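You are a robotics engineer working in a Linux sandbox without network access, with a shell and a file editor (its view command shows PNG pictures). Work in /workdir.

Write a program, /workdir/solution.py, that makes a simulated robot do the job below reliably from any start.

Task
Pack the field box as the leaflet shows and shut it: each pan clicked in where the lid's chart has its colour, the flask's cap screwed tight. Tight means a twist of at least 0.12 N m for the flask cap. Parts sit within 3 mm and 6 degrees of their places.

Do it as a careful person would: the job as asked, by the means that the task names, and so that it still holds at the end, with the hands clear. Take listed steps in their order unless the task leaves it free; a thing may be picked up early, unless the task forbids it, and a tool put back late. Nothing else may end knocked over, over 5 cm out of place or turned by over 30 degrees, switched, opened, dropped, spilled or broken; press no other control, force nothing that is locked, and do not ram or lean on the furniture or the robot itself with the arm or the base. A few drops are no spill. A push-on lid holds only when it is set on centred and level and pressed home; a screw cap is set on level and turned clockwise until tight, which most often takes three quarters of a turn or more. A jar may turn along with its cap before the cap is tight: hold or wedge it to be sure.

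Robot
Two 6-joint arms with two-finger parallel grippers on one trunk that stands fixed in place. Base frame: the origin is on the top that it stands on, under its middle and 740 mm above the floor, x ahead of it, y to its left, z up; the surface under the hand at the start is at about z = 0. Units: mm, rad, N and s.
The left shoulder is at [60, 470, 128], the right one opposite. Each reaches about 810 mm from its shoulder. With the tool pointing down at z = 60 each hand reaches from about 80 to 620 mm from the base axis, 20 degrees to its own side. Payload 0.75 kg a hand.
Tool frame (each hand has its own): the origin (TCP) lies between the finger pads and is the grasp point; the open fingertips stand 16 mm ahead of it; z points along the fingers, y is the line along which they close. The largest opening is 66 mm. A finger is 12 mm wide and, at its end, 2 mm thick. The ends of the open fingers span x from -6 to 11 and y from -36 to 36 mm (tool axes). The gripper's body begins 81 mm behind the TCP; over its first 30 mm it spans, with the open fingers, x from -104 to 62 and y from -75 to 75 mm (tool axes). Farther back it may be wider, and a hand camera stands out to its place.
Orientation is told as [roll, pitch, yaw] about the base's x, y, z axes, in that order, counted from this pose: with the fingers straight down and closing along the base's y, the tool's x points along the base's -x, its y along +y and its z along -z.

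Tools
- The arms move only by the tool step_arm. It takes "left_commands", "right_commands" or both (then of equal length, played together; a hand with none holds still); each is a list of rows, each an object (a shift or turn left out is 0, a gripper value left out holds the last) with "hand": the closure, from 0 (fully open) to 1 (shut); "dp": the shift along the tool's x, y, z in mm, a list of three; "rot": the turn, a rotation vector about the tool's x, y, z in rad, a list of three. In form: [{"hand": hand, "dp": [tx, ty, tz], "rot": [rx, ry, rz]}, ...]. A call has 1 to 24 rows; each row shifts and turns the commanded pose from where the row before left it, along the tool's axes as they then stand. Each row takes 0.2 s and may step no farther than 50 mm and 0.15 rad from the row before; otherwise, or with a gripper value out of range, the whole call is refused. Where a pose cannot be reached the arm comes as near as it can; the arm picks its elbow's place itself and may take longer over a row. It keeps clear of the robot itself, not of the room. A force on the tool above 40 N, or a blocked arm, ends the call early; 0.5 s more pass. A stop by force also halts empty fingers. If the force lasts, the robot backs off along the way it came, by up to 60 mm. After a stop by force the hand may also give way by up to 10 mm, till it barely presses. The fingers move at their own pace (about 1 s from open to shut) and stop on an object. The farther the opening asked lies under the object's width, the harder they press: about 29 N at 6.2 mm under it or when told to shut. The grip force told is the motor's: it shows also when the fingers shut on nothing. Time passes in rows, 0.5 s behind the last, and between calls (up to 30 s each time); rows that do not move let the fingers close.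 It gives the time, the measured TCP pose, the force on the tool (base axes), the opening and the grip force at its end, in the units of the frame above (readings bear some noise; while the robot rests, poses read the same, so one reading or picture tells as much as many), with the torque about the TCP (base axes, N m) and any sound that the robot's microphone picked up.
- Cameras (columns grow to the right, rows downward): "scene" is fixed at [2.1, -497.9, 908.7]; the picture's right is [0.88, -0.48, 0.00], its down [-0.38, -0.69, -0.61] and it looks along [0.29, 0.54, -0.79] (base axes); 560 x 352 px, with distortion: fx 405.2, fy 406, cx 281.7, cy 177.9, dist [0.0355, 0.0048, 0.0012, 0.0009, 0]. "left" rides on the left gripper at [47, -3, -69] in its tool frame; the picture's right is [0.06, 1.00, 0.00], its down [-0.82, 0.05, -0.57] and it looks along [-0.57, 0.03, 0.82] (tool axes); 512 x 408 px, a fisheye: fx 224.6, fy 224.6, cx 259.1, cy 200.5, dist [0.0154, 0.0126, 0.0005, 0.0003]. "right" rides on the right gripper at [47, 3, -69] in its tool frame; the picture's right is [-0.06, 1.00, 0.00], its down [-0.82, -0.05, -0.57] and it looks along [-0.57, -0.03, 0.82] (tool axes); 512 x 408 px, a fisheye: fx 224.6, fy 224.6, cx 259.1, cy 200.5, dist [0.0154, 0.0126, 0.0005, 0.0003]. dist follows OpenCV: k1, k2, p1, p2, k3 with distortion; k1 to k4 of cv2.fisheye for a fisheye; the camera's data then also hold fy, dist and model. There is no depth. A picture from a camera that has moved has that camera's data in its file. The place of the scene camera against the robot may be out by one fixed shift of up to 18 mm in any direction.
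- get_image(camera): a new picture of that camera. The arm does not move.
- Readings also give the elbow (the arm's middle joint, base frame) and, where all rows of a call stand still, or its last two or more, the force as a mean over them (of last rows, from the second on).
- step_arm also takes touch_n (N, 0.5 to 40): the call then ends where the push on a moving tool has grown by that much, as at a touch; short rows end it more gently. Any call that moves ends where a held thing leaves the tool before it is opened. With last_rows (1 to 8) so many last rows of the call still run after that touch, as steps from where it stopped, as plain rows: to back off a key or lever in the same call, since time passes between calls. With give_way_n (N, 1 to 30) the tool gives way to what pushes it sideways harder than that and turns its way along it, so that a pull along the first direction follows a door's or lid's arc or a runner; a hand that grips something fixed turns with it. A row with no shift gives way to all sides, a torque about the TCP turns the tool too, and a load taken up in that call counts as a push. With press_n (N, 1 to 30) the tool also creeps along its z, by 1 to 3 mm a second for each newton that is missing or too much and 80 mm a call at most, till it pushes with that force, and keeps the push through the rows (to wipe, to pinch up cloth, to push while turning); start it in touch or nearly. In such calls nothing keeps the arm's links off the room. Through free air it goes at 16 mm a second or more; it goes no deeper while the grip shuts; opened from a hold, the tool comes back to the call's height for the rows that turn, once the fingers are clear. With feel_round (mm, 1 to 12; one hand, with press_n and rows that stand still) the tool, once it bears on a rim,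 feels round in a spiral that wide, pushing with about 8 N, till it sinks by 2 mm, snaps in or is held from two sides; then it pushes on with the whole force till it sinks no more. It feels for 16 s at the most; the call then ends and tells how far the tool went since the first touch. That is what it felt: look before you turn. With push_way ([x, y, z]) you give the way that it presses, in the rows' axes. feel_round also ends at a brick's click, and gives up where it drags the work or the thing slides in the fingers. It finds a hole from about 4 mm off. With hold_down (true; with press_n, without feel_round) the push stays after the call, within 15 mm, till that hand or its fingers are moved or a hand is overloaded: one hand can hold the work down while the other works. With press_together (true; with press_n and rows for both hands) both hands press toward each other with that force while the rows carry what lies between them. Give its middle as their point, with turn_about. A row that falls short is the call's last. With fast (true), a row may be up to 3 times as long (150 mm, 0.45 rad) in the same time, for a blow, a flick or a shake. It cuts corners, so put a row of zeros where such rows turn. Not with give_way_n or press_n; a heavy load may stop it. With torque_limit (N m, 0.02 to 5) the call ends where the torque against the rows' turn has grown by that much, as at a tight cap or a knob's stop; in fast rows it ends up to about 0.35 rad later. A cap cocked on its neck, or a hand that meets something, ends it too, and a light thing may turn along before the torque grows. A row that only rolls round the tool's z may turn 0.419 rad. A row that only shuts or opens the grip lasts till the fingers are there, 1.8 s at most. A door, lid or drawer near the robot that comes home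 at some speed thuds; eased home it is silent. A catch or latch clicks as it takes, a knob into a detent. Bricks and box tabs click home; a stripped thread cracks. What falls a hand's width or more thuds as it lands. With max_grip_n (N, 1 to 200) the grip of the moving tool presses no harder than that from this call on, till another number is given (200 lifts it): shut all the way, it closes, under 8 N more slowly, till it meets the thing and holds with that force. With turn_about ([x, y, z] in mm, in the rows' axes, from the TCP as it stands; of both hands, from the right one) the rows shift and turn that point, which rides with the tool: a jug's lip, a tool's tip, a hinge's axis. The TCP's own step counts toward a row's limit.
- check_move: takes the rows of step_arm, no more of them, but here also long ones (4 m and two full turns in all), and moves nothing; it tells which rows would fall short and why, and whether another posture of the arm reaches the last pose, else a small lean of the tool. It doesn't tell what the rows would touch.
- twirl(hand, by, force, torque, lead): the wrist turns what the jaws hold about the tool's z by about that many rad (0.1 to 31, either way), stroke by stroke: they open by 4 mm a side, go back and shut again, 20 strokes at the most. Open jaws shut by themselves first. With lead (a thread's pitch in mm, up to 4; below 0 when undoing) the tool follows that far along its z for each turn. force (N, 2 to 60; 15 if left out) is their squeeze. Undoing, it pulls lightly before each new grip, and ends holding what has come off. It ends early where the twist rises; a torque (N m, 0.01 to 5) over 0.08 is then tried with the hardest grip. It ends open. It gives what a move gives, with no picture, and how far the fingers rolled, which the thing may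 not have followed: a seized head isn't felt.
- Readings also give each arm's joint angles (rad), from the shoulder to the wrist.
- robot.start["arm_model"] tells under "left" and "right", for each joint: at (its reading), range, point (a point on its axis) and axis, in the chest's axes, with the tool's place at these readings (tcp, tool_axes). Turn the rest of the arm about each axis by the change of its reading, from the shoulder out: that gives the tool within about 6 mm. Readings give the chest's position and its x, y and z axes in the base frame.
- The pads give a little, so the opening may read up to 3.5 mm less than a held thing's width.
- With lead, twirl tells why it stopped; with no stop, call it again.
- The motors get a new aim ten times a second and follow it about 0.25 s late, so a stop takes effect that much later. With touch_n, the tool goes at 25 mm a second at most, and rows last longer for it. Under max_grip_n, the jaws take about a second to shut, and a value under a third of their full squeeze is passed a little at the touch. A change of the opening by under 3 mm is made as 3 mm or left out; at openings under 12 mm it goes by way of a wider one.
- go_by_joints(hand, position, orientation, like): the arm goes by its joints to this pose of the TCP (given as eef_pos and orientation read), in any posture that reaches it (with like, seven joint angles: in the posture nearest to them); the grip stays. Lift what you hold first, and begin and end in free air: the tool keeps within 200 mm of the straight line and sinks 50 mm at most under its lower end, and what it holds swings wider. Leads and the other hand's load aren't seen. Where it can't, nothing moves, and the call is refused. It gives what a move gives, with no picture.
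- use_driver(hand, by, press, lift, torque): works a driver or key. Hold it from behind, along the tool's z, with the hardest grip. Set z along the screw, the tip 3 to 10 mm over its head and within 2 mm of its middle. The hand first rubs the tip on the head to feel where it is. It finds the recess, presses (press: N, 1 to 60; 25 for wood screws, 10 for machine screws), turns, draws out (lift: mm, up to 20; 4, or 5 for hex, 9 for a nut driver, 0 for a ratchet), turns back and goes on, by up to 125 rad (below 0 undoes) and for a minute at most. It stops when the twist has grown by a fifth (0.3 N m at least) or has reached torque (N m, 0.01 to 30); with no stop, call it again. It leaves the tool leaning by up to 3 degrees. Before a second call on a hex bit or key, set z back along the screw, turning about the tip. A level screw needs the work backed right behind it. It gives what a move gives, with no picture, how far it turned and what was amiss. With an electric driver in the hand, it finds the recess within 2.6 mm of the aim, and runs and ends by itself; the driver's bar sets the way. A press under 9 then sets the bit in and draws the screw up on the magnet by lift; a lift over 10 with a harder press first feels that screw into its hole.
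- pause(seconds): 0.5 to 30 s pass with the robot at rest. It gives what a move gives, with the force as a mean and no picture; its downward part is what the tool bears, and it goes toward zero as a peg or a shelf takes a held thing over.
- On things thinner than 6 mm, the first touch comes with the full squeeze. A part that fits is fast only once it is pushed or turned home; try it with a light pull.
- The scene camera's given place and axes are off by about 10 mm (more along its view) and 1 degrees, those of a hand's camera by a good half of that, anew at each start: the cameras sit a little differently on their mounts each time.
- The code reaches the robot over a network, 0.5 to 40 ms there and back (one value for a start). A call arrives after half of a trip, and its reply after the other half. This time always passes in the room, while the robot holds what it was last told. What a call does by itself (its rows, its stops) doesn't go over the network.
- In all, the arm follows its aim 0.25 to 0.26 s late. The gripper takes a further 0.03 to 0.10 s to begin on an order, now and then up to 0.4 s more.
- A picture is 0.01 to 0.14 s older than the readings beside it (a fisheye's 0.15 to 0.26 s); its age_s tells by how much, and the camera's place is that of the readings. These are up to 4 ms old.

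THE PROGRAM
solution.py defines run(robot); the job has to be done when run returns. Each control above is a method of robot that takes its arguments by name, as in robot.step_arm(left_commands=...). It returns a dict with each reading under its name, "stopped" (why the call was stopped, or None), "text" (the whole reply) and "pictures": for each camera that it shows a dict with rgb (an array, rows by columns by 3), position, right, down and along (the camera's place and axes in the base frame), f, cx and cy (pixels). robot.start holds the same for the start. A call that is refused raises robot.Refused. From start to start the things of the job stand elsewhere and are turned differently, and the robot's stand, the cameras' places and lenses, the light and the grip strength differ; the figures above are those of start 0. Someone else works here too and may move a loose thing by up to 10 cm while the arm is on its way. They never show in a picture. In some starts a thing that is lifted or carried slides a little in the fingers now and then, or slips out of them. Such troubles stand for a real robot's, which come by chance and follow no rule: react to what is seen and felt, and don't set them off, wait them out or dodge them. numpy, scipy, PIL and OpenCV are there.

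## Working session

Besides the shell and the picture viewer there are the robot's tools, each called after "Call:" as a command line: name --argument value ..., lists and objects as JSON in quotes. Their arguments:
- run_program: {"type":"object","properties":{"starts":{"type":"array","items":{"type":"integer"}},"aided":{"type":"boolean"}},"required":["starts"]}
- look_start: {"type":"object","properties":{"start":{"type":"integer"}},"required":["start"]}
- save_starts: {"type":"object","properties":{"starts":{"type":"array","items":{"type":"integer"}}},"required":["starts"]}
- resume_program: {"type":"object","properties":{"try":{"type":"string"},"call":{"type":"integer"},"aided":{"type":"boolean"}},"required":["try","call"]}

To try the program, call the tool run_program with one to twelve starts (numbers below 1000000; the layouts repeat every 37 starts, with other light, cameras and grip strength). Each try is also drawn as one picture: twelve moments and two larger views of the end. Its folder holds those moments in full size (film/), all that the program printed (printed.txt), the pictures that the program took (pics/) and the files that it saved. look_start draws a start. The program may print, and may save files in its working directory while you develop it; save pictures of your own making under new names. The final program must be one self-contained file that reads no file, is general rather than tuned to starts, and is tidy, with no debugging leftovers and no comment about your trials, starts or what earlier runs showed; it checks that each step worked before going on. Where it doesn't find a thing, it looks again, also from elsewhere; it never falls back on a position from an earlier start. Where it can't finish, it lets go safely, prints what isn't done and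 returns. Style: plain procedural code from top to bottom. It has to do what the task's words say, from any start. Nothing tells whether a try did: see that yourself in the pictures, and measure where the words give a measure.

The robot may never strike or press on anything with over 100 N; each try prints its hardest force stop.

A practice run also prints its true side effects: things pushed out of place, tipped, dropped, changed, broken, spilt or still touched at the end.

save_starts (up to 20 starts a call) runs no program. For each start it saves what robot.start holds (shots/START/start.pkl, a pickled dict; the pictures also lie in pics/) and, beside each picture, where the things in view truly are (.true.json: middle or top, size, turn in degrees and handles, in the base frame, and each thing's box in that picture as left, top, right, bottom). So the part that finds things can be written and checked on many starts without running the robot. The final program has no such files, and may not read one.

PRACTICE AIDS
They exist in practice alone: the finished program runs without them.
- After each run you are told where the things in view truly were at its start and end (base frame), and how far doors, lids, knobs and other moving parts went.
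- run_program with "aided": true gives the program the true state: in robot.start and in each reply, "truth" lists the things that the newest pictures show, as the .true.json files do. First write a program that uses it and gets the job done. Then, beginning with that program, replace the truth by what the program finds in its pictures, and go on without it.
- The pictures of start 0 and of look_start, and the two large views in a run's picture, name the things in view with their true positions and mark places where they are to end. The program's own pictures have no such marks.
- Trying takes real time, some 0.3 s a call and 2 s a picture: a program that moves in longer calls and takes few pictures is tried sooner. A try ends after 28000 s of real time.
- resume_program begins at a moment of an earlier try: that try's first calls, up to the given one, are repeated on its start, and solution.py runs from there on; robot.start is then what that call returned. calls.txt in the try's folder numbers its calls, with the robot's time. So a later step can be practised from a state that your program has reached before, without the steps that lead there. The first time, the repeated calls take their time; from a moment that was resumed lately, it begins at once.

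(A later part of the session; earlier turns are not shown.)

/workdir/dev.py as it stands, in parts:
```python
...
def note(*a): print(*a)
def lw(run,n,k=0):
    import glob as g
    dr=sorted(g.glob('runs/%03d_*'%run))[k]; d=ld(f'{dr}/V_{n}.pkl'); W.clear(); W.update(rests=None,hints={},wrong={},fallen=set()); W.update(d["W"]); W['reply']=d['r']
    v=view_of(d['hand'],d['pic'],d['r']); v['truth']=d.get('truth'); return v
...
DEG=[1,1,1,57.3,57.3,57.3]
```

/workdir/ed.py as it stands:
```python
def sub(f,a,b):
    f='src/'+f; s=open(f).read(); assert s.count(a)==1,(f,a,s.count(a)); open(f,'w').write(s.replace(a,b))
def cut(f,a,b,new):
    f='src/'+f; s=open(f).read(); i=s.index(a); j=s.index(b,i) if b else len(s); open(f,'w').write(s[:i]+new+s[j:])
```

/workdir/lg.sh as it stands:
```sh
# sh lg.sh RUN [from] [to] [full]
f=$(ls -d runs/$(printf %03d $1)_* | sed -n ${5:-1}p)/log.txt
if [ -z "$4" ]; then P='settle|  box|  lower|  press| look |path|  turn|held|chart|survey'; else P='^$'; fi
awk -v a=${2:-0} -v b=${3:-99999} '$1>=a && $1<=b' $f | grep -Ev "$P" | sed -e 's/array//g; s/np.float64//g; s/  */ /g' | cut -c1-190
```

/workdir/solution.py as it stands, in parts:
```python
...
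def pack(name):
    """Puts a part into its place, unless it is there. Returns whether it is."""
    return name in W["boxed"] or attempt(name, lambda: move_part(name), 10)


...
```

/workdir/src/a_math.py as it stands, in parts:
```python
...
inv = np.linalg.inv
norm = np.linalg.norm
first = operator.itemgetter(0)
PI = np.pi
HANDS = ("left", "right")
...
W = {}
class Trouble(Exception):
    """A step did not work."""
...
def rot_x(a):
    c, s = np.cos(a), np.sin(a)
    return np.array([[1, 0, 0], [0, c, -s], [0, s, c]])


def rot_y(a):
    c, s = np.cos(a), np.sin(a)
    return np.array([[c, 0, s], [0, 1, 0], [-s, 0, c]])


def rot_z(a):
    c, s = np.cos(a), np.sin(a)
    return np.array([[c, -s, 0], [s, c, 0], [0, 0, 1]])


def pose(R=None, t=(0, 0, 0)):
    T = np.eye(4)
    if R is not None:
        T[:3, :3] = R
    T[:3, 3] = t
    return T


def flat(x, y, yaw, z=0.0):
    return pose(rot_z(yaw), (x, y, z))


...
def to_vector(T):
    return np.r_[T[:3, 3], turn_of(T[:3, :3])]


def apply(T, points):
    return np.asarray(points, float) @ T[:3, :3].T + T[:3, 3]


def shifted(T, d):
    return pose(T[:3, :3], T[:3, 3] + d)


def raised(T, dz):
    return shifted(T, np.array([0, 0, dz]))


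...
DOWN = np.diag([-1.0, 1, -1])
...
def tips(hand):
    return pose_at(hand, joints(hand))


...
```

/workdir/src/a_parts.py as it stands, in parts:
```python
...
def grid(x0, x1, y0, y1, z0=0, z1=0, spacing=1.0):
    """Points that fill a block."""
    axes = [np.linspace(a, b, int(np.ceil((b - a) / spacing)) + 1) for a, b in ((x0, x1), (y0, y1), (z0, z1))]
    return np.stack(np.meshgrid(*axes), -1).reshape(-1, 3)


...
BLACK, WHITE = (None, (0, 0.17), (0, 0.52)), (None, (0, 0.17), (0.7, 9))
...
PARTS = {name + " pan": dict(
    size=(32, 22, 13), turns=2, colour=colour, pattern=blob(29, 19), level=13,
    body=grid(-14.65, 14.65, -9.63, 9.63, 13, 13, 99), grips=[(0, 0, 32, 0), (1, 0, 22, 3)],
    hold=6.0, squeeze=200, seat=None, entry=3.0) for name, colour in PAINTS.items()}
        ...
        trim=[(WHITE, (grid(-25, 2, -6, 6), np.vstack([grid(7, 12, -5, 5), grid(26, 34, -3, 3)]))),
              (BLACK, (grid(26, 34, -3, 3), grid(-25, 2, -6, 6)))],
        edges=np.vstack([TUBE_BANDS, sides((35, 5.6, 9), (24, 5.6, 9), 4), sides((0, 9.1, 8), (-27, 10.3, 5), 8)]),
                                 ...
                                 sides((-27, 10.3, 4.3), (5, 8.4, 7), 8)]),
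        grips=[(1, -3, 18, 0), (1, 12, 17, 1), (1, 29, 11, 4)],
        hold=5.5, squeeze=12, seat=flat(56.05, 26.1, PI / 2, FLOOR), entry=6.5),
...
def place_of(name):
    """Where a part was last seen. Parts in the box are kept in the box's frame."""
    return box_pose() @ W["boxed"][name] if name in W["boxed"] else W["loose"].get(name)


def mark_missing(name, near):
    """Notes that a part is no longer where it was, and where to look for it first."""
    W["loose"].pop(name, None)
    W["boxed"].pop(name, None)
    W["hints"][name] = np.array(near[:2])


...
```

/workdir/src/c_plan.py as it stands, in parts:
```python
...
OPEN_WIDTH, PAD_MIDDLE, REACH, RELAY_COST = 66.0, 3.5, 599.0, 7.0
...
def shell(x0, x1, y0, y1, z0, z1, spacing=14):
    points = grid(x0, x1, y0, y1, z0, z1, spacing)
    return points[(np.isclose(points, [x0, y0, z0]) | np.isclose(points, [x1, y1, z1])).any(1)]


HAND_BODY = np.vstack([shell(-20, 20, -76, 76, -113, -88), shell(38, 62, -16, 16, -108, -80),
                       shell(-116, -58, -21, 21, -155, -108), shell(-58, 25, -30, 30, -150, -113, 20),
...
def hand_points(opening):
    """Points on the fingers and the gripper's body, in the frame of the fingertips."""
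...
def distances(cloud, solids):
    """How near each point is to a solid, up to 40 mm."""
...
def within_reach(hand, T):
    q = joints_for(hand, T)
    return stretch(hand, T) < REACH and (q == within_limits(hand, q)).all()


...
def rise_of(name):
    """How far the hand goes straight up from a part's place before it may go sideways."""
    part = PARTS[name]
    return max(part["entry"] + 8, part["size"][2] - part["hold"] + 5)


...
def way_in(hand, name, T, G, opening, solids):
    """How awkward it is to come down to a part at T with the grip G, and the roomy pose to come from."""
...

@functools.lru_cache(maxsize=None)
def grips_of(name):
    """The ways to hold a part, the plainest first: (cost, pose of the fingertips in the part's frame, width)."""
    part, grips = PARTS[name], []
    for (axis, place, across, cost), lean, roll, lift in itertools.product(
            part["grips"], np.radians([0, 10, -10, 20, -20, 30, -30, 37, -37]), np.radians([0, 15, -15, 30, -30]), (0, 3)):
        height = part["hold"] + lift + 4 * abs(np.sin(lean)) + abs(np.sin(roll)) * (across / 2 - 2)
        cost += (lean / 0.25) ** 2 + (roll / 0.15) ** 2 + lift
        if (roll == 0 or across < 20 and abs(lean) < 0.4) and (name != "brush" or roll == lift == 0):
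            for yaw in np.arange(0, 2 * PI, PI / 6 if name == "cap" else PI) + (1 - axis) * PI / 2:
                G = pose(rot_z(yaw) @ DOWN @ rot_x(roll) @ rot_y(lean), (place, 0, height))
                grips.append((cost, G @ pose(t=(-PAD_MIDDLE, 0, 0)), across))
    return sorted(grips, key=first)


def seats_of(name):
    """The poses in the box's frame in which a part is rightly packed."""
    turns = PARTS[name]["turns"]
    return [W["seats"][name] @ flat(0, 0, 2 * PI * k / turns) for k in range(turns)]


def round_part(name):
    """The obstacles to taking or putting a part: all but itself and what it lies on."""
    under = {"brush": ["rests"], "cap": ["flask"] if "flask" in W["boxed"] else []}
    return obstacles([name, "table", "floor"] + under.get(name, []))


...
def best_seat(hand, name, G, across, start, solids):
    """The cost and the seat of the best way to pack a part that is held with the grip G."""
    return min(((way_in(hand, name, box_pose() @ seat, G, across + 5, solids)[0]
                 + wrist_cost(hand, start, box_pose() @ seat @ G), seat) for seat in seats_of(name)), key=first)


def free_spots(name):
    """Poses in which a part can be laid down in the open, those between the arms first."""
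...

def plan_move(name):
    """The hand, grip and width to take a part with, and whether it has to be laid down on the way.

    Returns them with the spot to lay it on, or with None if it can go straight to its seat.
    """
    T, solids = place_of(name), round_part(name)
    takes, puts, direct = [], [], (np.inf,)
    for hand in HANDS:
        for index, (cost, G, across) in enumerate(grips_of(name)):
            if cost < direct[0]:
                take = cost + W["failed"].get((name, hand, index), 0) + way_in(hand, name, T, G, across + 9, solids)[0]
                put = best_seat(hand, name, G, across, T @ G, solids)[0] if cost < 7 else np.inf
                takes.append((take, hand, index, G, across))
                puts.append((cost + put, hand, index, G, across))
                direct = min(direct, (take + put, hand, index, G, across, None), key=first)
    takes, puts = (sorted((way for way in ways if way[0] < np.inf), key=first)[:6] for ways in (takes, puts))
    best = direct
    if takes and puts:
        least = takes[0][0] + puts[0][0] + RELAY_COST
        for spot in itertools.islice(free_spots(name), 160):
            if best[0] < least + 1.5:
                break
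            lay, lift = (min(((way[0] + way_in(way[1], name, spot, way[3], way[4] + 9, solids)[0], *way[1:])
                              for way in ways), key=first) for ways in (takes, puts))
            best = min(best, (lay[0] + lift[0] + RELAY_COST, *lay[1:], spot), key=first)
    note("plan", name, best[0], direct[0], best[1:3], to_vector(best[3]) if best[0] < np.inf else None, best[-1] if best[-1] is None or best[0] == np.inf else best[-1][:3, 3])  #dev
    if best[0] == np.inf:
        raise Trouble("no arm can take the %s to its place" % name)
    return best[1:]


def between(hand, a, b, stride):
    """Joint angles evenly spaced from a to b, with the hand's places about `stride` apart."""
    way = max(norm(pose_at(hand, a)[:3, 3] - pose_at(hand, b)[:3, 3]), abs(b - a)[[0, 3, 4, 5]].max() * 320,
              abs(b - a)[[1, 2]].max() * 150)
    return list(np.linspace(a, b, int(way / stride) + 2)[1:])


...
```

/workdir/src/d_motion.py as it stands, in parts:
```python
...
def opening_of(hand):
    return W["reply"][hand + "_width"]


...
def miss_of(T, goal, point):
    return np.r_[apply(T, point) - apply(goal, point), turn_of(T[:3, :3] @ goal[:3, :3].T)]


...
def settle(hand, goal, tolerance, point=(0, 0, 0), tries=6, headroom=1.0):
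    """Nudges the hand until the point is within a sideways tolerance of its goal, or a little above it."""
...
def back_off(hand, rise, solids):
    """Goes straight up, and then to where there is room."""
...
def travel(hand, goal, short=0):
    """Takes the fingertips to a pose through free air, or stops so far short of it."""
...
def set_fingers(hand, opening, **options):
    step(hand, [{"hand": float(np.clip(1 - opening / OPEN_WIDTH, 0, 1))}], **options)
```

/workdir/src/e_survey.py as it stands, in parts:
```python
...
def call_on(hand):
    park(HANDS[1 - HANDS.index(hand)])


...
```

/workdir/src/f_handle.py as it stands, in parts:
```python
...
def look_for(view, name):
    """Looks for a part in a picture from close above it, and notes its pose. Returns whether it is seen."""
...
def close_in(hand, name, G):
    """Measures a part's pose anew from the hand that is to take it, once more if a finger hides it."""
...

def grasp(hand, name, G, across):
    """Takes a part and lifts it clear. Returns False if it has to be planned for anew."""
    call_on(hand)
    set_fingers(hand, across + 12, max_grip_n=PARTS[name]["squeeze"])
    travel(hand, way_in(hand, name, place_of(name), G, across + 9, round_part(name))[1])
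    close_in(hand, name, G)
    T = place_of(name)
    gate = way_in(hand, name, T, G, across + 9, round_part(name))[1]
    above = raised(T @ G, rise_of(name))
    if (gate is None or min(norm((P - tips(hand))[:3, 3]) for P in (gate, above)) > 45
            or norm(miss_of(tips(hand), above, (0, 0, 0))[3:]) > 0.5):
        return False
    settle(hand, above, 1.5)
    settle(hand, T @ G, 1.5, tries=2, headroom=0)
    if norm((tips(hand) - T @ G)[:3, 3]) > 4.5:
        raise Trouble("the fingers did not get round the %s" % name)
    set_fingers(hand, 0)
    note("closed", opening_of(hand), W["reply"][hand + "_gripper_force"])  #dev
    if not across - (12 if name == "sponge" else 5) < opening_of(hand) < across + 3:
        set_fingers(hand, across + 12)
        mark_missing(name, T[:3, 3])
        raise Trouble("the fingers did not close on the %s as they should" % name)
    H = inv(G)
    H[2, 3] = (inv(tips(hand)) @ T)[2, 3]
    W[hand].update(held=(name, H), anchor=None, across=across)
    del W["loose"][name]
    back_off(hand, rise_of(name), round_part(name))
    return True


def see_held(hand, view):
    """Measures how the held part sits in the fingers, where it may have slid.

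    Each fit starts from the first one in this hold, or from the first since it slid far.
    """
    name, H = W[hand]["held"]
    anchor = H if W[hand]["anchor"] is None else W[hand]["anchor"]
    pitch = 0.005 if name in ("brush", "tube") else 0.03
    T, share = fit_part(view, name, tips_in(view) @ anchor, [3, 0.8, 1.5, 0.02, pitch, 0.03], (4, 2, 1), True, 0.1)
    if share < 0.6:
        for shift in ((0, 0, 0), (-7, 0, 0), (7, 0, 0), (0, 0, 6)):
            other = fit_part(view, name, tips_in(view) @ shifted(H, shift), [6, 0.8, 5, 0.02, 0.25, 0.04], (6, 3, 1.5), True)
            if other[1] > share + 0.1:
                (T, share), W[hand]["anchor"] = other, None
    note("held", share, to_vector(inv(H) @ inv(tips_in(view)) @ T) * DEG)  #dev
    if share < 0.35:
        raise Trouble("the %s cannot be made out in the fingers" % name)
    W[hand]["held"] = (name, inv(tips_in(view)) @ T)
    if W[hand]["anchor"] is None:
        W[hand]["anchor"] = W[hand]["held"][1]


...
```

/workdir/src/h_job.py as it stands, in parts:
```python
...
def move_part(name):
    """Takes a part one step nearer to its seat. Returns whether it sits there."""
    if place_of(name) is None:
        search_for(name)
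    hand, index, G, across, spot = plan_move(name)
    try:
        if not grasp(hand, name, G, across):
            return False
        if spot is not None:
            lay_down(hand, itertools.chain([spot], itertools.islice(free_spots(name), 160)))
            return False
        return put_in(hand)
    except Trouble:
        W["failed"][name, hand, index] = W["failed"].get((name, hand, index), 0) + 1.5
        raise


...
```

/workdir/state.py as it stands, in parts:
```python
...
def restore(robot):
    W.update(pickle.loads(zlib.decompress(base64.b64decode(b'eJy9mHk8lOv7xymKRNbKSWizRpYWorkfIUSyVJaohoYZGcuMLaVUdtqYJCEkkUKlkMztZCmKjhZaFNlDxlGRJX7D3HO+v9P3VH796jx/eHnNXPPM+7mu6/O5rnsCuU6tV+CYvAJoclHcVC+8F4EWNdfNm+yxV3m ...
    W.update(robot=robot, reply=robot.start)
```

View /workdir/tmp/o.png

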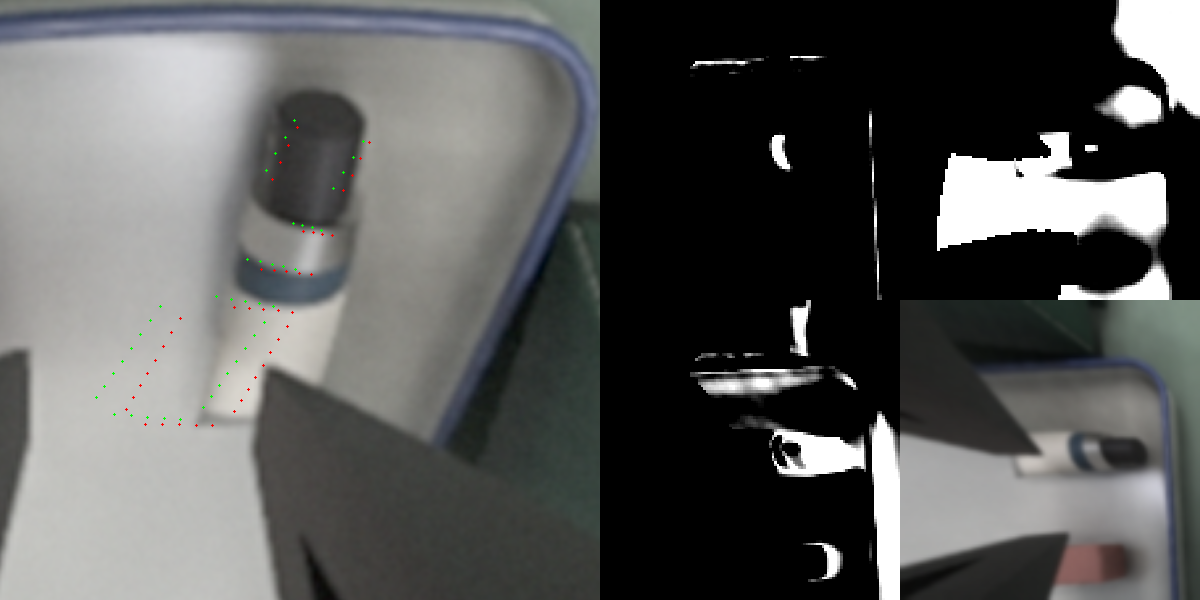

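```bash
cd /workdir; cat plancheck.py; cat > tmp/t.py <<'E'
from dev import *
v=lw(36,105,0); T0=W['loose']['tube']
print(W['state'][18:], [to_vector(t) for t in W['trays']])
for dy in (0,-5,-10):
  T=shifted(T0,[5,dy,0]); W['loose']['tube']=T
  solids=round_part('tube'); out=[]
  for skew in (0,.5,-.5,.8,-.8,1.0,-1.0):
    best=(np.inf,)
    for i,(cost,G,across) in enumerate(grips_of('tube')):
        if abs(G[2,1])>0.3: continue
        p=apply(G,[PAD_MIDDLE,0,0])*[1,0,0]
        S=T@pose(t=p)@flat(0,0,skew)@pose(t=-p)
        op=min(66,across/np.cos(skew)+20*abs(np.tan(skew))+9)
        c=cost+way_in('left','tube',S,G,round(op),solids)[0]
        if c<best[0]: best=(round(c,1),round(cost,1),p[0].round(),round(op),np.degrees(np.arcsin([G[2,0],G[2,1]])).round())
    print(dy,skew,best)
E
python tmp/t.py
```

```text
exec(open('dev.py').read())
import json,glob
NAMES={'white gouache tube':'tube','water flask':'flask','pocket sponge':'sponge','pink eraser':'eraser','pocket brush':'brush','mixing insert':'insert'}
def setup(n):
    fresh(n); th={}
    for f in glob.glob(f'shots/{n}/pics/*.true.json'):
        for t in json.load(open(f))['things']: th[NAMES.get(t['name'],t['name'])]=t
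    b=th.pop('field box'); W['state'][18:]=*b['centre'][:2],np.radians(b['yaw']); W['lid']=LID_OPEN
    for k,t in th.items():
        if k in PARTS: W['loose'][k]=flat(*t['centre'][:2],np.radians(t['yaw'])+(PI/2 if k in PANS or k=='tube' else 0),t['foot_top_z'][0])
    on=[T[:2,3] for k,T in W['loose'].items() if k in PANS+['tube','eraser'] and T[2,3]>2]
    c=(np.min(on,0)+np.max(on,0))/2; c[0]=np.max(on,0)[0]-84
    W['trays']=[flat(*c,0)]
    r=[W['loose'][k][:2,3] for k in ('flask','sponge','insert','brush') if k in W['loose']]
    W['trays'].append(flat(*(np.mean(r,0)+[-8,0]),0))
    if 'sponge' in W['loose'] and 'flask' in W['loose']: W['loose']['cap']=flat(*(W['loose']['sponge']+W['loose']['flask'])[:2,3]/2,0,4)
    W['rests']=W['loose'].get('brush')
    W['seats'].update(zip(PANS,PAN_SOCKETS)); W['seats']['cap']=raised(W['seats']['flask'],CAP_ON)
LAST={}
def note(*a): LAST[a[0]]=a
if __name__=='__main__':
  for n in map(int,sys.argv[1:]):
    setup(n); out=[]; t0=time.time()
    for name in PANS+["flask","cap","sponge","tube","brush","eraser","insert"]:
        s=''
        if name in W['loose']:
          try:
            for i in range(3):
                h,index,G,across,spot=plan_move(name)
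                s+='%s%.0f'%(h[0],LAST['plan'][2])
                if spot is None: break
                W['loose'][name]=spot; s+='>'
          except Trouble as e: s+='XX'
          del W['loose'][name]
        else: s='-'
        W['boxed'][name]=W['seats'][name]
        if name=='cap':
            try: h,lean,yaws=plan_strokes(); s+='[%s %.0f %d c%.0f]'%(h[0],np.degrees(lean),10*(len(yaws)-1),LAST['strokes'][1][0])
            except Trouble: s+='[XX]'
        out.append(s if name in PANS else name[:2]+':'+s)
    try: h,t=plan_push(); out.append('lid %s u%d y%.0f l%.0f c%.0f'%(h[0],t[0],np.degrees(t[1]),np.degrees(t[2]),LAST['push'][1][0]))
    except Trouble: out.append('lid XX')
    print(n,'%4.0f'%np.degrees(W['state'][20]),' '.join(out),'%.0fs'%(time.time()-t0),flush=True)
[251.88  41.34   0.1 ] [array([280.58, 296.56,   0.  ,   0.  ,   0.  ,  -0.07]), array([ 281.88, -265.57,    0.  ,    0.  ,    0.  ,   -0.03])]
0 0 (np.float64(11.4), np.float64(7.5), np.float64(29.0), 20, array([-10.,  15.]))
0 0.5 (np.float64(9.4), np.float64(6.0), np.float64(12.0), 39, array([-19.,  15.]))
0 -0.5 (inf,)
0 0.8 (np.float64(8.0), np.float64(5.0), np.float64(-3.0), 55, array([ 19., -15.]))
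0 -0.8 (inf,)
0 1.0 (np.float64(7.9), np.float64(6.7), np.float64(-3.0), 66, array([37.,  0.]))
0 -1.0 (np.float64(7.1), np.float64(6.7), np.float64(-3.0), 66, array([37.,  0.]))
-5 0 (inf,)
-5 0.5 (inf,)
-5 -0.5 (inf,)
-5 0.8 (np.float64(10.7), np.float64(6.7), np.float64(-3.0), 55, array([37.,  0.]))
-5 -0.8 (inf,)
-5 1.0 (np.float64(8.2), np.float64(6.7), np.float64(-3.0), 66, array([37.,  0.]))
-5 -1.0 (np.float64(9.6), np.float64(6.7), np.float64(-3.0), 66, array([37.,  0.]))
-10 0 (inf,)
-10 0.5 (inf,)
-10 -0.5 (inf,)
-10 0.8 (inf,)
-10 -0.8 (inf,)
-10 1.0 (inf,)
-10 -1.0 (inf,)
```

```bash
cd /workdir; cat > tmp/t.py <<'E'
from dev import *
v=lw(36,107,0); W['loose']['tube']=flat(364.95,213,np.radians(-5.1),4.06); print(W['failed'],W['state'][18:])
T=W['loose']['tube']; solids=round_part('tube')
takes=[]
for i,(cost,G,across) in enumerate(grips_of('tube')):
    c=cost+way_in('left','tube',T,G,across+9,solids)[0]
    if c<np.inf: takes.append((round(c,1),i))
print(sorted(takes)[:8])
for hand in HANDS:
  puts=[(round(cost+best_seat(hand,'tube',G,across,T@G,solids)[0],1),i) for i,(cost,G,across) in enumerate(grips_of('tube')) if cost<7]
  print(sorted(puts)[:6])
print(len(list(itertools.islice(free_spots('tube'),160))))
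try: print(plan_move('tube'))
except Trouble as e: print(e)
E
python tmp/t.py
```

```text
{('vermilion pan', 'left', 1): 1.5, ('lagoon pan', 'left', 6): 1.5, ('tube', 'left', 187): 1.5} [251.88  41.34   0.1 ]
[]
[(np.float64(0.9), 1), (np.float64(1.4), 3), (np.float64(1.9), 5), (np.float64(2.4), 7), (np.float64(2.5), 9), (np.float64(2.8), 13)]
[(np.float64(1.8), 3), (np.float64(2.8), 14), (np.float64(3.2), 13), (np.float64(3.6), 9), (np.float64(4.8), 27), (np.float64(5.3), 48)]
160
plan tube inf inf () None inf
no arm can take the tube to its place
```

```bash
cd /workdir; cat > tmp/t.py <<'E'
from dev import *
v=lw(36,107,0); W['loose']['tube']=flat(364.95,213,np.radians(-5.1),4.06)
T=W['loose']['tube']; solids=round_part('tube')
for i,(cost,G,across) in enumerate(grips_of('tube')):
    if G[0,3]>20 and 3<cost<14 and G[2,1]*G[1,1]>0 and G[0,0]<0:
        P=T@G; cloud=apply(P,hand_points(across+9))
        d=sorted((round(distances(cloud,[s]).min(),1),s[0]) for s in solids)[:3]
        print(i,round(cost,1),(P[:3,2]).round(2),within_reach('left',P),d, way_in('left','tube',T,G,across+9,solids)[0])
E
python tmp/t.py
```

```text
122 7.0 [ 0.02  0.26 -0.97] True [(np.float64(-6.1), 'leaflet'), (np.float64(-4.4), 'lid'), (np.float64(-4.2), 'lid')] inf
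142 7.5 [-0.15  0.27 -0.95] True [(np.float64(-31.6), 'leaflet'), (np.float64(-4.5), 'lid'), (np.float64(-2.6), 'lid')] inf
146 7.5 [ 0.2   0.24 -0.95] True [(np.float64(-4.4), 'lid'), (np.float64(-4.3), 'lid'), (np.float64(-0.1), 'lid')] inf
182 9.0 [-0.32  0.27 -0.91] True [(np.float64(-54.8), 'leaflet'), (np.float64(-4.5), 'lid'), (np.float64(-2.1), 'lid')] inf
186 9.0 [ 0.36  0.21 -0.91] True [(np.float64(-4.1), 'lid'), (np.float64(-4.0), 'lid'), (np.float64(-4.0), 'lid')] inf
194 10.0 [ 0.02  0.26 -0.97] True [(np.float64(-4.6), 'leaflet'), (np.float64(-4.4), 'lid'), (np.float64(-3.9), 'lid')] inf
198 10.5 [-0.15  0.27 -0.95] True [(np.float64(-30.1), 'leaflet'), (np.float64(-4.5), 'lid'), (np.float64(-3.4), 'lid')] inf
202 10.5 [ 0.2   0.24 -0.95] True [(np.float64(-4.5), 'lid'), (np.float64(-4.3), 'lid'), (np.float64(-2.2), 'lid')] inf
218 12.0 [-0.32  0.27 -0.91] True [(np.float64(-53.3), 'leaflet'), (np.float64(-4.5), 'lid'), (np.float64(-1.2), 'lid')] inf
222 12.0 [ 0.36  0.21 -0.91] True [(np.float64(-4.1), 'lid'), (np.float64(-4.0), 'lid'), (np.float64(-3.7), 'lid')] inf
```

```bash
cd /workdir; cat res.py; cat mk.sh; cat ed.py; cat why.py | head -30; cat src/g_close.py
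```

```text
# usage: python3 res.py RUN VIEW  -> writes state.py (W as saved with that view) and prints the call number
import sys,glob,pickle,base64,zlib
run,n=int(sys.argv[1]),int(sys.argv[2])
dr=glob.glob('runs/%03d_*'%run)[0]; d=pickle.load(open(f'{dr}/V_{n}.pkl','rb'))
w={k:v for k,v in d['W'].items() if k!='truth'}
open('state.py','w').write("\nimport base64, zlib\ndef restore(robot):\n    W.update(pickle.loads(zlib.decompress(base64.b64decode(%r))))\n    W.update(robot=robot, reply=robot.start)\n"%base64.b64encode(zlib.compress(pickle.dumps(w))))
calls=[l.split() for l in open(dr+'/calls.txt')]
t=d['r']['time']
c=[l for l in calls if l[-1]=='step_arm' or l[-1] in('go_by_joints','pause','twirl')]
c=[l for l in c if abs(float(l[1])-t)<0.051]
print(dr, 'call', c[-1][0] if c else None, 'time', t)
cat src/[a-h]_*.py devlog.py "$@" > solution.py
def sub(f,a,b):
    f='src/'+f; s=open(f).read(); assert s.count(a)==1,(f,a,s.count(a)); open(f,'w').write(s.replace(a,b))
def cut(f,a,b,new):
    f='src/'+f; s=open(f).read(); i=s.index(a); j=s.index(b,i) if b else len(s); open(f,'w').write(s[:i]+new+s[j:])
import sys; args=sys.argv[1:]; sys.argv=sys.argv[:1]
exec(open('plancheck.py').read())
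def why(name,hands=HANDS,most=9):
    T=place_of(name); print(name,T[:3,3],np.degrees(yaw_of(T)).round(),'in box frame',apply(inv(box_pose()),T[:3,3]),'box',W['state'][18:])
    sol=round_part(name)
    for h in hands:
      for c,G,a in grips_of(name):
        if c>most: continue
        P=raised(T@G,1); q=joints_for(h,P)
        if not within_reach(h,P): print(' c%.1f reach %.0f'%(c,stretch(h,P)),end=';'); continue
        r=sorted((min(clearances(h,[joints_for(h,raised(P,z))],hand_points(a+9),[s])[0] for z in (0,15)),s[0]) for s in sol)[0]
        print(' c%.1f %.1f %s put %.1f'%(c,*r,best_seat(h,name,G,a,P,sol)[0]),end=';')
      print()
if args:
    setup(int(args[0])); print([T[:2,3] for T in W['trays']]); why(args[1],args[2:])


# ---------------------------------------------------- the cap and the lid

TWIST = 0.18
TURN_STEP = np.radians(10)


def cap_grip(yaw, lean):
    """The pose of the fingertips in the cap's frame."""
    height = PARTS["cap"]["hold"] + 4 * abs(np.sin(lean))
    return pose(rot_z(yaw) @ DOWN @ rot_y(lean), (0, 0, height)) @ pose(t=(-PAD_MIDDLE, 0, 0))


def plan_strokes():
    """The hand, its lean and its yaws for the longest clockwise stroke on the cap that is clear of the lid."""
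    cap, solids, best = place_of("cap"), round_part("cap"), (np.inf,)
    for lean, hand in itertools.product(np.radians([0, 10, -10, 20, -20, 30, -30]), HANDS):
        def free(yaw):
            P = cap @ cap_grip(yaw, lean)
            return within_reach(hand, raised(P, 15)) and clearances(hand, [joints_for(hand, P)], hand_points(45), solids)[0] > 2

        for is_free, yaws in itertools.groupby(np.arange(3 * PI, 0, -TURN_STEP), free):
            yaws = list(yaws)
            for yaws in ([yaws[k:k + 16] for k in (max(0, len(yaws) - 16) // 2,)] if is_free and len(yaws) > 3 else []):
                cost = 60 / len(yaws) + (lean / 0.25) ** 2
                if cost < best[0]:
                    ways = [way_in(hand, "cap", cap, cap_grip(yaw, lean), 45, solids)[0] for yaw in (yaws[0], yaws[len(yaws) // 2])]
                    best = min(best, (cost + np.mean(ways), hand, lean, yaws), key=first)
    note("strokes", best[:3], np.degrees(best[3]) if best[0] < np.inf else None)  #dev
    if best[0] == np.inf:
        raise Trouble("no arm can turn the cap")
    return best[1:]


def see_cap(hand):
    """The cap's pose on the flask as this arm sees it, turned as it is noted."""
    view, before = look(hand), W["state"][18:]
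    box = find_box(view)
    if box is None or box_shift(before) > 15:
        raise Trouble("the box was lost from sight")
    cap = box @ W["boxed"]["cap"]
    T, share = fit_part(view, "cap", cap, [1.5, 1.5, 0.7, 0.01, 0.01, 0.001], (3, 2, 1))
    note("cap", share, to_vector(inv(cap) @ T) * DEG, W["state"][18:], truth("flask"))  #dev
    if share < 0.4:
        raise Trouble("the cap cannot be made out on the flask")
    W["boxed"]["cap"] = shifted(W["boxed"]["cap"], (inv(box) @ T - W["boxed"]["cap"])[:3, 3] * [1, 1, 0])
    return box @ W["boxed"]["cap"]


def turn_cap(hand, lean, yaws, twists):
    """One clockwise stroke with a light push. Notes the twists felt, and returns whether the cap is tight."""
    grip = cap_grip(yaws[0], lean)
    cap, yaw = tips(hand) @ inv(grip), yaws[0]
    cap = flat(*cap[:2, 3], yaw_of(cap), cap[2, 3])
    while yaw > yaws[-1] + 0.01:
        idle = np.clip(np.median(twists[:12]), 0, 0.15) if len(twists) > 5 else 0.05
        turn = TURN_STEP if not twists or twists[-1] < idle + 0.07 else TURN_STEP / 2
        yaw -= turn
        sunk = PITCH * (yaws[0] - yaw) / (2 * PI)
        goal = raised(cap, -0.6 - sunk) @ cap_grip(yaw, lean)
        above = miss_of(tips(hand), goal, (4, 0, 0))[2] > 1.5 and force_on(hand)[2] < 5
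        if move_to(hand, goal, learn=(0.4 * above, 0), rest=2):
            raise Trouble("the hand was stopped while it turned the cap")
        twists.append(W["reply"][hand + "_torque"][2])
        W["boxed"]["cap"][2, 3] = max(FLOOR + CAP_DOWN, W["boxed"]["cap"][2, 3] - PITCH * turn / (2 * PI))
        note("  turn", len(twists), np.degrees(yaw), twists[-1], force_on(hand), miss_of(tips(hand), cap @ cap_grip(yaw, lean), (4, 0, 0)) * DEG)  #dev
        if len(twists) > 1 and twists[-1] > idle + TWIST and twists[-2] > idle + TWIST / 3:
            return True
    return False


def screw_cap():
    """Screws the cap down, stroke by stroke, until the twist shows that it is tight."""
    hand, lean, yaws = plan_strokes()
    grip, twists = cap_grip(yaws[0], lean), []
    call_on(hand)
    set_fingers(hand, 45, max_grip_n=200)
    gate = way_in(hand, "cap", place_of("cap"), grip, 45, round_part("cap"))[1]
    travel(hand, gate)
    settle(hand, raised(see_cap(hand) @ grip, rise_of("cap")), 1.5)
    while len(twists) < 130:
        cap = see_cap(hand)
        settle(hand, cap @ grip, 1.0, inv(grip)[:3, 3], 3, 0)
        set_fingers(hand, 0)
        note("closed", opening_of(hand))  #dev
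        if abs(opening_of(hand) - 35) > 3:
            raise Trouble("the fingers did not close on the cap as they should")
        tight = turn_cap(hand, lean, yaws, twists)
        relax(hand)
        set_fingers(hand, 45)
        if tight:
            W["boxed"]["cap"][2, 3] = FLOOR + CAP_DOWN
            back_off(hand, rise_of("cap"), round_part("cap"))
            see_cap(hand)  #dev
            return True
        move_through(hand, [joints_for(hand, cap @ cap_grip(yaw, lean)) for yaw in yaws[-2::-1]])
    raise Trouble("the cap does not get tight")


def on_lid(angle, u, yaw, lean, gap=2.0):
    """The pose of the shut fingertips on the outside of the lid, near its front edge."""
    point = apply(lid_pose(angle), [u, -130, LID_DEPTH + gap])
    return pose(rot_z(W["state"][20] + yaw) @ DOWN @ rot_y(lean), point) @ pose(t=(-4, 0, 0))


def plan_push():
    """The hand and its place and turn on the lid with which it can follow the lid all the way round."""
    solids, best = obstacles(["lid", "table"]), (np.inf,)
    angles = np.radians([128, 108, 85, 60, 30, 0])
    for lean, u, hand, yaw in itertools.product(np.radians([0, 15, -15, 30, -30]), (0, 35, -35, 70, -70, 105, -105),
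                                                HANDS, np.arange(8) * PI / 4):
        cost = (u / 50) ** 2 + (lean / 0.3) ** 2 + abs(np.sin(yaw))
        if cost < best[0]:
            poses = [on_lid(angle, u, yaw, lean) for angle in angles]
            if all(within_reach(hand, P) for P in poses + [raised(poses[0], 50)]):
                path = [joints_for(hand, P) for P in poses]
                room = min(*clearances(hand, path, hand_points(0), solids),
                           *clearances(hand, path[:1], hand_points(0), lid_solids()) + 8)
                cost += max(0, 25 - room) ** 2 / 60 + (max(0, stretch(hand, poses[0]) - 560) / 22) ** 2
                if room > 5 and abs(np.diff(path, axis=0)).max() < 1:
                    best = min(best, (cost, hand, (u, yaw, lean)), key=first)
    note("push", best)  #dev
    if best[0] == np.inf:
        raise Trouble("no arm can get behind the lid")
    return best[1:]


def push_lid():
    """Pushes the lid over from behind and follows it down. Returns the hand and its pose on the shut lid."""
    view_box(plan_push()[0], 0, -20)
    hand, touch = plan_push()
    call_on(hand)
    set_fingers(hand, 0, max_grip_n=200)
    travel(hand, raised(on_lid(np.radians(128), *touch), 50))
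    move_to(hand, on_lid(np.radians(128), *touch))
    move_through(hand, [joints_for(hand, on_lid(angle, *touch)) for angle in np.radians(np.arange(124, 7, -4))])
    return hand, on_lid(0, *touch, gap=0)


def shut_lid():
    """Shuts the lid and presses it home. Its height and its catch's click tell that it is shut."""
    since = len(W["sounds"])
    hand, top = push_lid()
    lower(hand, raised(top, -6), (4, 0, 0))
    if abs(miss_of(tips(hand), top, (4, 0, 0))[2]) < 5:
        press_home(hand, (4, 0, 0), 12 if snapped(since) else 38)
    height = miss_of(tips(hand), top, (4, 0, 0))[2]
    note("lid", height, W["sounds"][since:])  #dev
    move_to(hand, raised(tips(hand), 50), learn=0)
    if height < -5 and not snapped(since):
        raise Trouble("the lid was missed")
    W["lid"] = 0.0 if snapped(since) else np.radians(3)
    return True
```

```bash
cd /workdir; cp -r src src_036; cat > tmp/e.py <<'E'
from ed import *
sub('c_plan.py','''HAND_BODY = np.vstack([shell(-20, 20, -76, 76, -113, -88), shell(38, 62, -16, 16, -108, -80),''',
'''HAND_BODY = np.vstack([shell(-20, 20, -76, 76, -113, -88), grid(-20, 20, -76, 76, -88, -88, 8), shell(38, 62, -16, 16, -108, -80),''')
cut('c_plan.py','@functools.lru_cache(maxsize=None)\ndef grips_of','def seats_of','''@functools.lru_cache(maxsize=None)
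def grips_of(name):
    """The ways to hold a part, the plainest first.

    G is the pose of the fingertips in the part's frame and `across` the part's width between them.
    They come down at `start` to a width of `span`; where that is askew, the part turns as they close.
    """
    part, grips = PARTS[name], []
    for (axis, place, across, cost), lean, roll, lift, skew in itertools.product(
            part["grips"], np.radians([0, 10, -10, 20, -20, 30, -30, 37, -37]), np.radians([0, 15, -15]), (0, 3),
            (0, 0.5, -0.5, 0.8, -0.8, 1, -1) if name == "tube" else (0,)):
        if roll and (across > 20 or abs(lean) > 0.4) or (roll or lift) and (skew or name == "brush"):
            continue
        height = part["hold"] + lift + 4 * abs(np.sin(lean)) + abs(np.sin(roll)) * (across / 2 - 2)
        cost += (lean / 0.25) ** 2 + (roll / 0.15) ** 2 + lift + (7 + 2 * skew ** 2 if skew else 0)
        span = min(OPEN_WIDTH - 9, round(across / np.cos(skew) + 20 * abs(np.tan(skew))))
        for yaw in np.arange(0, 2 * PI, PI / 6 if name == "cap" else PI) + (1 - axis) * PI / 2:
            G, start = (pose(rot_z(yaw + more) @ DOWN @ rot_x(roll) @ rot_y(lean), (place, 0, height))
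                        @ pose(t=(-PAD_MIDDLE, 0, 0)) for more in (0, skew))
            grips.append({"cost": cost, "G": G, "across": across, "start": start, "span": span})
    return sorted(grips, key=lambda grip: grip["cost"])


''')
cut('c_plan.py','def plan_move','def between','''def plan_move(name):
    """The hand to take a part with, the number of its grip, and the spot to lay it down on for a better grip.

    The spot is None if the part can go straight to its seat.
    """
    def at_spot(cost, hand, index):
        return cost + way_in(hand, name, spot, grips[index]["G"], grips[index]["across"] + 9, solids)[0], hand, index

    T, solids, grips = place_of(name), round_part(name), grips_of(name)
    takes, puts, best = [], [], (np.inf,)
    for hand, (index, grip) in itertools.product(HANDS, enumerate(grips)):
        if grip["cost"] < best[0]:
            take = way_in(hand, name, T, grip["start"], grip["span"] + 9, solids)[0] + W["failed"].get((name, hand, index), 0)
            put = best_seat(hand, name, grip["G"], grip["across"], T @ grip["G"], solids)[0] if grip["cost"] < 7 else np.inf
            takes.append((grip["cost"] + take, hand, index))
            puts.append((grip["cost"] + put, hand, index))
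            best = min(best, (grip["cost"] + take + put, hand, index, None), key=first)
    takes, puts = (sorted(way for way in ways if way[0] < np.inf)[:6] for ways in (takes, puts))
    direct = best  #dev
    for spot in itertools.islice(free_spots(name), 160 if takes and puts else 0):
        if best[0] < takes[0][0] + puts[0][0] + RELAY_COST + 1.5:
            break
        lay, lift = (min(at_spot(*way) for way in ways) for ways in (takes, puts))
        best = min(best, (lay[0] + lift[0] + RELAY_COST, *lay[1:], spot), key=first)
    note("plan", name, best[0], direct[0], best[1:3], to_vector(grips[best[2]]["start"]) if best[0] < np.inf else None, best[-1] if best[-1] is None or best[0] == np.inf else best[-1][:3, 3])  #dev
    if best[0] == np.inf:
        raise Trouble("no arm can take the %s to its place" % name)
    return best[1:]


''')
cut('f_handle.py','def grasp','def see_held','''def grasp(hand, name, grip):
    """Takes a part and lifts it clear. Returns False if it has to be planned for anew."""
    start, span, across = grip["start"], grip["span"], grip["across"]
    call_on(hand)
    set_fingers(hand, span + 12, max_grip_n=PARTS[name]["squeeze"])
    travel(hand, way_in(hand, name, place_of(name), start, span + 9, round_part(name))[1])
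    close_in(hand, name, start)
    T = place_of(name)
    gate = way_in(hand, name, T, start, span + 9, round_part(name))[1]
    above = raised(T @ start, rise_of(name))
    if (gate is None or min(norm((P - tips(hand))[:3, 3]) for P in (gate, above)) > 45
            or norm(miss_of(tips(hand), above, (0, 0, 0))[3:]) > 0.5):
        return False
    settle(hand, above, 1.5)
    settle(hand, T @ start, 1.5, tries=2, headroom=0)
    if norm((tips(hand) - T @ start)[:3, 3]) > 4.5:
        raise Trouble("the fingers did not get round the %s" % name)
    set_fingers(hand, 0)
    note("closed", opening_of(hand), W["reply"][hand + "_gripper_force"])  #dev
    if not across - (12 if name == "sponge" else 5) < opening_of(hand) < (across + span) / 2 + 3:
        set_fingers(hand, span + 12)
        mark_missing(name, T[:3, 3])
        raise Trouble("the fingers did not close on the %s as they should" % name)
    H = inv(grip["G"])
    H[2, 3] = (inv(tips(hand)) @ T @ start @ H)[2, 3]
    W[hand].update(held=(name, H), anchor=None, across=max(across, opening_of(hand)))
    del W["loose"][name]
    back_off(hand, rise_of(name), round_part(name))
    return True


''')
sub('h_job.py','''    hand, index, G, across, spot = plan_move(name)
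    try:
        if not grasp(hand, name, G, across):''','''    hand, index, spot = plan_move(name)
    try:
        if not grasp(hand, name, grips_of(name)[index]):''')
sub('a_parts.py','''        grips=[(1, -3, 18, 0), (1, 12, 17, 1), (1, 29, 11, 4)],''','''        repeats=[(0.6, -5, 0.25), (0.6, 5, -0.25)], grips=[(1, -3, 18, 0), (1, 12, 17, 1), (1, 29, 11, 4)],''')
sub('a_parts.py','''(BLACK, (grid(26, 34, -3, 3), grid(-25, 2, -6, 6)))],''','''(BLACK, (grid(26, 34, -3, 3), np.vstack([grid(-25, 2, -6, 6), grid(25, 35, 9, 14), grid(25, 35, -14, -9)])))],''')
E
python tmp/e.py; sed -i 's/h,index,G,across,spot=plan_move/h,index,spot=plan_move/' plancheck.py
cat > tmp/t.py <<'E'
from dev import *
v=lw(36,105,0); print(look_for(v,'tube'), to_vector(W['loose']['tube'])*DEG)
for n in (104,107):
    v=lw(36,n,0); W['loose'].setdefault('tube',flat(364.95,213,np.radians(-5.1),4.06)); t0=time.process_time(); plan_move('tube'); print(time.process_time()-t0)
E
python tmp/t.py; ls tmp/*.py | head -50
```

```text
tmp/a.py
tmp/b.py
tmp/ba.py
tmp/c_motion_old.py
tmp/chart.py
tmp/d.py
tmp/det.py
tmp/e.py
tmp/fing.py
tmp/fing2.py
tmp/fr.py
tmp/fr2.py
tmp/fuse.py
tmp/ins.py
tmp/kc.py
tmp/lag.py
tmp/leaf.py
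tmp/m1.py
tmp/m2.py
tmp/mkb.py
tmp/mkviews.py
tmp/mount.py
tmp/ortho.py
tmp/ov.py
tmp/reach.py
tmp/s2.py
tmp/s3.py
tmp/s4.py
tmp/s5.py
tmp/shape.py
tmp/t.py
tmp/t1.py
tmp/t2.py
tmp/t20.py
tmp/t21.py
tmp/t22.py
tmp/t23.py
tmp/t24.py
tmp/t25.py
tmp/t3.py
tmp/t4.py
tmp/t5.py
tmp/t6.py
tmp/t7.py
tmp/t8.py
tmp/t9.py
tmp/tri.py
tmp/v.pyTraceback (most recent call last):
  File "/workdir/tmp/t.py", line 2, in <module>
    v=lw(36,105,0); print(look_for(v,'tube'), to_vector(W['loose']['tube'])*DEG)
                          ~~~~~~~~^^^^^^^^^^
  File "src/f_handle.py", line 11, in look_for
    note("seen", name, quality, None if found is None else (found[:3, 3] - T[:3, 3], tilt_of(found) * 57.3), truth(name))  #dev
                                                                                                             ^^^^^
NameError: name 'truth' is not defined
```

```bash
cd /workdir; echo "def truth(name): return None" >> dev.py; python tmp/t.py; cat tmp/det.py
```

```text
seen tube 0.6662125187951164 (array([5.39, 0.3 , 0.11]), np.float64(0.0)) None
True [365.17 210.57   4.14   0.     0.    -2.19]
plan tube 20.627493145096434 inf ('left', 223) [25.71  0.31  8.93  2.84 -0.07 -0.5 ] [270. -60.   0.]
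6.164113131
plan tube 24.66900646436312 inf ('left', 483) [-4.51  2.35  5.8   2.39 -1.3   0.8 ] [270. -60.   0.]
6.0135375280000005
exec(open('dev.py').read())
import sys
note=lambda *a:None
BLUR=float(sys.argv[1]); names=sys.argv[2:] or list(PARTS)
res={}
for run,last,ns in ((32,11,(0,1,2,3)),(33,11,(0,1,2,3)),(34,11,(0,1,2,3)),(35,39,(0,1,2,3,11,12,19))):
    lw(run,last); S=dict(W)
    for n in ns:
        v=lw(run,n); W.update({k:S[k] for k in ('state','left','right','lid','trays','loose')}); W['rests']=None
        plan=map_of(v,camera_in(v)[:3,3],220,16)
        for name in names:
            if name not in W['loose']: continue
            P=W['loose'][name]
            q,T=find_part(v,plan,name)
            ok=T is not None and norm((T-P)[:2,3])<12 and (PARTS[name]['turns']>1 or abs(wrap(yaw_of(T)-yaw_of(P)))<.5)
            r=res.setdefault(name,{}).setdefault(run,[0,0])
            if ok:
                r[0]=max(r[0],q)
                p2=dict(plan,seen=plan['seen']&(np.hypot(plan['x']-P[0,3],plan['y'][:,None]-P[1,3])>PARTS[name]['size'][0]/2+10))
                q,T=find_part(v,p2,name)
            r[1]=max(r[1],q)
for k,r in res.items(): print('%-16s'%k,' '.join('%.2f/%.2f'%tuple(x) for x in r.values()))
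```

```bash
cd /workdir; sed -i "s/dr=glob.glob('runs\/%03d_\*'%run)\[0\]/dr=sorted(glob.glob('runs\/%03d_*'%run))[int(sys.argv[3]) if len(sys.argv)>3 else 0]/" res.py; python res.py 36 107 0; cat > tmp/r1.py <<'E'

def run(robot):
    restore(robot); W['loose']['tube']=flat(364.95,213,np.radians(-5.1),4.06); print(pack('tube'))
E
sh mk.sh state.py tmp/r1.py; python -c "import ast;ast.parse(open('solution.py').read())"; python tmp/det.py 1.0 tube
```

```text
runs/036_start11 call 668 time 970.7
tube             0.79/0.53 0.84/0.51 0.87/0.56
```

Call:
resume_program --try "036_start11" --call 668 --aided true

```text
start 11: the program ran to its end; ended at 1159 s after 84 calls; force stops 0; side effects: none; picture: runs/037_start11/film.png
truly, at the start (base frame, mm): field box middle [253.0, 40.0, 16.0], turned 2.0 degrees; white gouache tube middle [366.0, 205.0, 12.0], turned -91.0 degrees; water flask middle [362.0, -197.0, 18.0], turned -92.0 degrees; pocket sponge middle [357.0, -347.0, 15.0], turned -87.0 degrees; pink eraser middle [370.0, 260.0, 12.0], turned -4.0 degrees; pocket brush middle [189.0, -267.0, 18.0], turned -92.0 degrees; mixing insert middle [264.0, -269.0, 10.0], turned -92.0 degrees; lemon pan middle [186.0, 255.0, 11.0], turned 91.0 degrees; tangerine pan middle [286.0, 265.0, 11.0], turned -90.0 degrees; vermilion pan middle [101.0, 260.0, 7.0], turned -148.0 degrees; opera pan middle [373.0, 316.0, 11.0], turned -100.0 degrees; mauve pan middle [293.0, 377.0, 11.0], turned -88.0 degrees; azure pan middle [283.0, 209.0, 11.0], turned -93.0 degrees; lagoon pan middle [209.0, 382.0, 11.0], turned -98.0 degrees; leaf green pan middle [289.0, 321.0, 11.0], turned -86.0 degrees; earth brown pan middle [377.0, 372.0, 11.0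], turned -91.0 degrees
truly, at the end (base frame, mm): field box middle [252.0, 38.0, 16.0], turned 5.0 degrees; white gouache tube middle [307.0, 68.0, 13.0], turned 5.0 degrees; water flask middle [351.0, 90.0, 19.0], turned -86.0 degrees; pocket sponge middle [356.0, 36.0, 16.0], turned -176.0 degrees; pink eraser middle [369.0, 260.0, 12.0], turned -4.0 degrees; pocket brush middle [189.0, -267.0, 18.0], turned -92.0 degrees; mixing insert middle [264.0, -269.0, 10.0], turned -92.0 degrees; lemon pan middle [148.0, 68.0, 12.0], turned 5.0 degrees; tangerine pan middle [175.0, 71.0, 12.0], turned -176.0 degrees; vermilion pan middle [202.0, 73.0, 12.0], turned -174.0 degrees; opera pan middle [229.0, 76.0, 12.0], turned -174.0 degrees; mauve pan middle [256.0, 79.0, 12.0], turned -174.0 degrees; azure pan middle [153.0, 18.0, 12.0], turned -175.0 degrees; lagoon pan middle [180.0, 21.0, 12.0], turned 6.0 degrees; leaf green pan middle [207.0, 24.0, 12.0], turned -175.0 degrees; earth brown pan middle [234.0, 26.0, 12.0], turned -174.0 degrees
tube: the fingers did not close on the tube as they should
tube: the tube slipped out of the fingers
tube: the fingers did not close on the tube as they should
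True
```

```bash
cd /workdir; sh lg.sh 37 | cut -c1-200; grep look runs/037*/log.txt | cut -c1-60 | tr '\n' ';'
```

```text
 970.7 plan tube 24.67 inf ('left', 483) [-4.51 2.35 5.8 2.39 -1.3 0.8 ] [270. -60. 0.]
 993.2 seen tube 0.85 (([ 0.09, -0.71, 0.36]), (0.0)) ([366.0, 205.0, 12.0], -91.0, 5, [3.0, 21.0], ([128.12, 156.43, 12. ]))
1001.4 closed 0.00 0.20
1003.0 TROUBLE tube the fingers did not close on the tube as they should
1019.7 search tube 0.82 [373.46 204.04 4.09 0. 0. -25.4 ] ([374.0, 194.0, 12.0], -108.0, 5, [3.0, 21.0], ([135.13, 144.77, 12. ]))
1019.7 plan tube 24.68 inf ('left', 467) [-4.95 2.01 5.8 2.55 -1.08 0.85] [270. -60. 0.]
1041.5 seen tube 0.81 (([-0.72, -2.79, 1.25]), (0.0)) ([374.0, 194.0, 12.0], -108.0, 5, [3.0, 21.0], ([135.13, 144.77, 12. ]))
1041.5 plan tube 28.27 inf ('left', 547) [27.49 2.35 5.8 2.39 -1.3 0.8 ] [270. -60. 0.]
1047.8 seen tube 0.83 (([ 0.43, 0.17, -0.35]), (0.0)) ([374.0, 194.0, 12.0], -108.0, 5, [3.0, 21.0], ([135.13, 144.77, 12. ]))
1057.4 closed 19.70 10.10
1058.9 TROUBLE tube the tube slipped out of the fingers
1066.8 search tube 0.82 [384.45 219.89 4.1 0. 0. -53.63] ([385.0, 213.0, 12.0], -138.0, 5, [3.0, 21.0], ([147.75, 162.74, 12. ]))
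1066.8 plan tube 6.04 6.04 ('left', 47) [-6.03 0. 5.75 3.03 -0. 0.81] None
1083.6 seen tube 0.87 (([-0.33, -0.74, 3.09]), (12.598459955871729)) ([385.0, 213.0, 12.0], -138.0, 5, [3.0, 21.0], ([147.75, 162.74, 12. ]))
1091.5 closed 0.00 5.70
1092.6 TROUBLE tube the fingers did not close on the tube as they should
1109.2 search tube 0.83 [383.95 218.72 4.08 0. 0. -55.38] ([383.0, 210.0, 12.0], -140.0, 5, [3.0, 21.0], ([145.49, 159.93, 12. ]))
1109.2 plan tube 7.86 7.86 ('left', 47) [-6.03 0. 5.75 3.03 -0. 0.81] None
1126.5 seen tube 0.90 (([-1.24, -2.02, 1.24]), (0.0)) ([383.0, 210.0, 12.0], -140.0, 5, [3.0, 21.0], ([145.49, 159.93, 12. ]))
1132.6 closed 17.30 10.50
1151.6 hover [ 0.3 0.12 8.68 0.08 -0.39 0.74] [-5.51 0.32 6.81] ([305.0, 69.0, 22.0], 6.0, 5, [13.0, 31.0], ([55.5 , 26.26, 22. ]))
1155.0 hover [ 0.27 -0.94 2.44 0.91 -0.77 -0.04] [-5.55 0.22 6.93] ([307.0, 69.0, 16.0], 6.0, 6, [6.0, 25.0], ([57.49, 26.09, 16. ]))
1158.9 after tube 1.00 [-0.86 -1.32 1.44 0.12 -0.3 -1.44] ([307.0, 68.0, 13.0], 5.0, 5, [4.0, 22.0], ([57.41, 25.09, 13. ]))
 993.2 look 108 left [383.26 239.52  52.48];1013.7 look 109 left [364.33 211.73 210.4 ];1019.7 look 110 left [365.29 215.43 210.22];1041.5 look 111 left [374.79 239.67  56.73];1047.8 look 112 left [400.64 225.1   57.39];1066.8 look 113 left [407.48 185.84 207.67];1083.6 look 114 left [401.79 248.5   55.76];1102.8 look 115 left [380.37 218.21 209.39];1109.2 look 116 left [383.41 218.77 210.18];1126.5 look 117 left [404.92 244.39  55.62];1147.3 look 118 left [338.34  60.02 204.3 ];1149.3 look 119 left [307.41  66.5   57.52];1151.6 look 120 left [305.34  68.94  21.23];1155.0 look 121 left [306.87  68.46  14.99];1158.9 look 122 left [307.14  69.05  62.01];
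```

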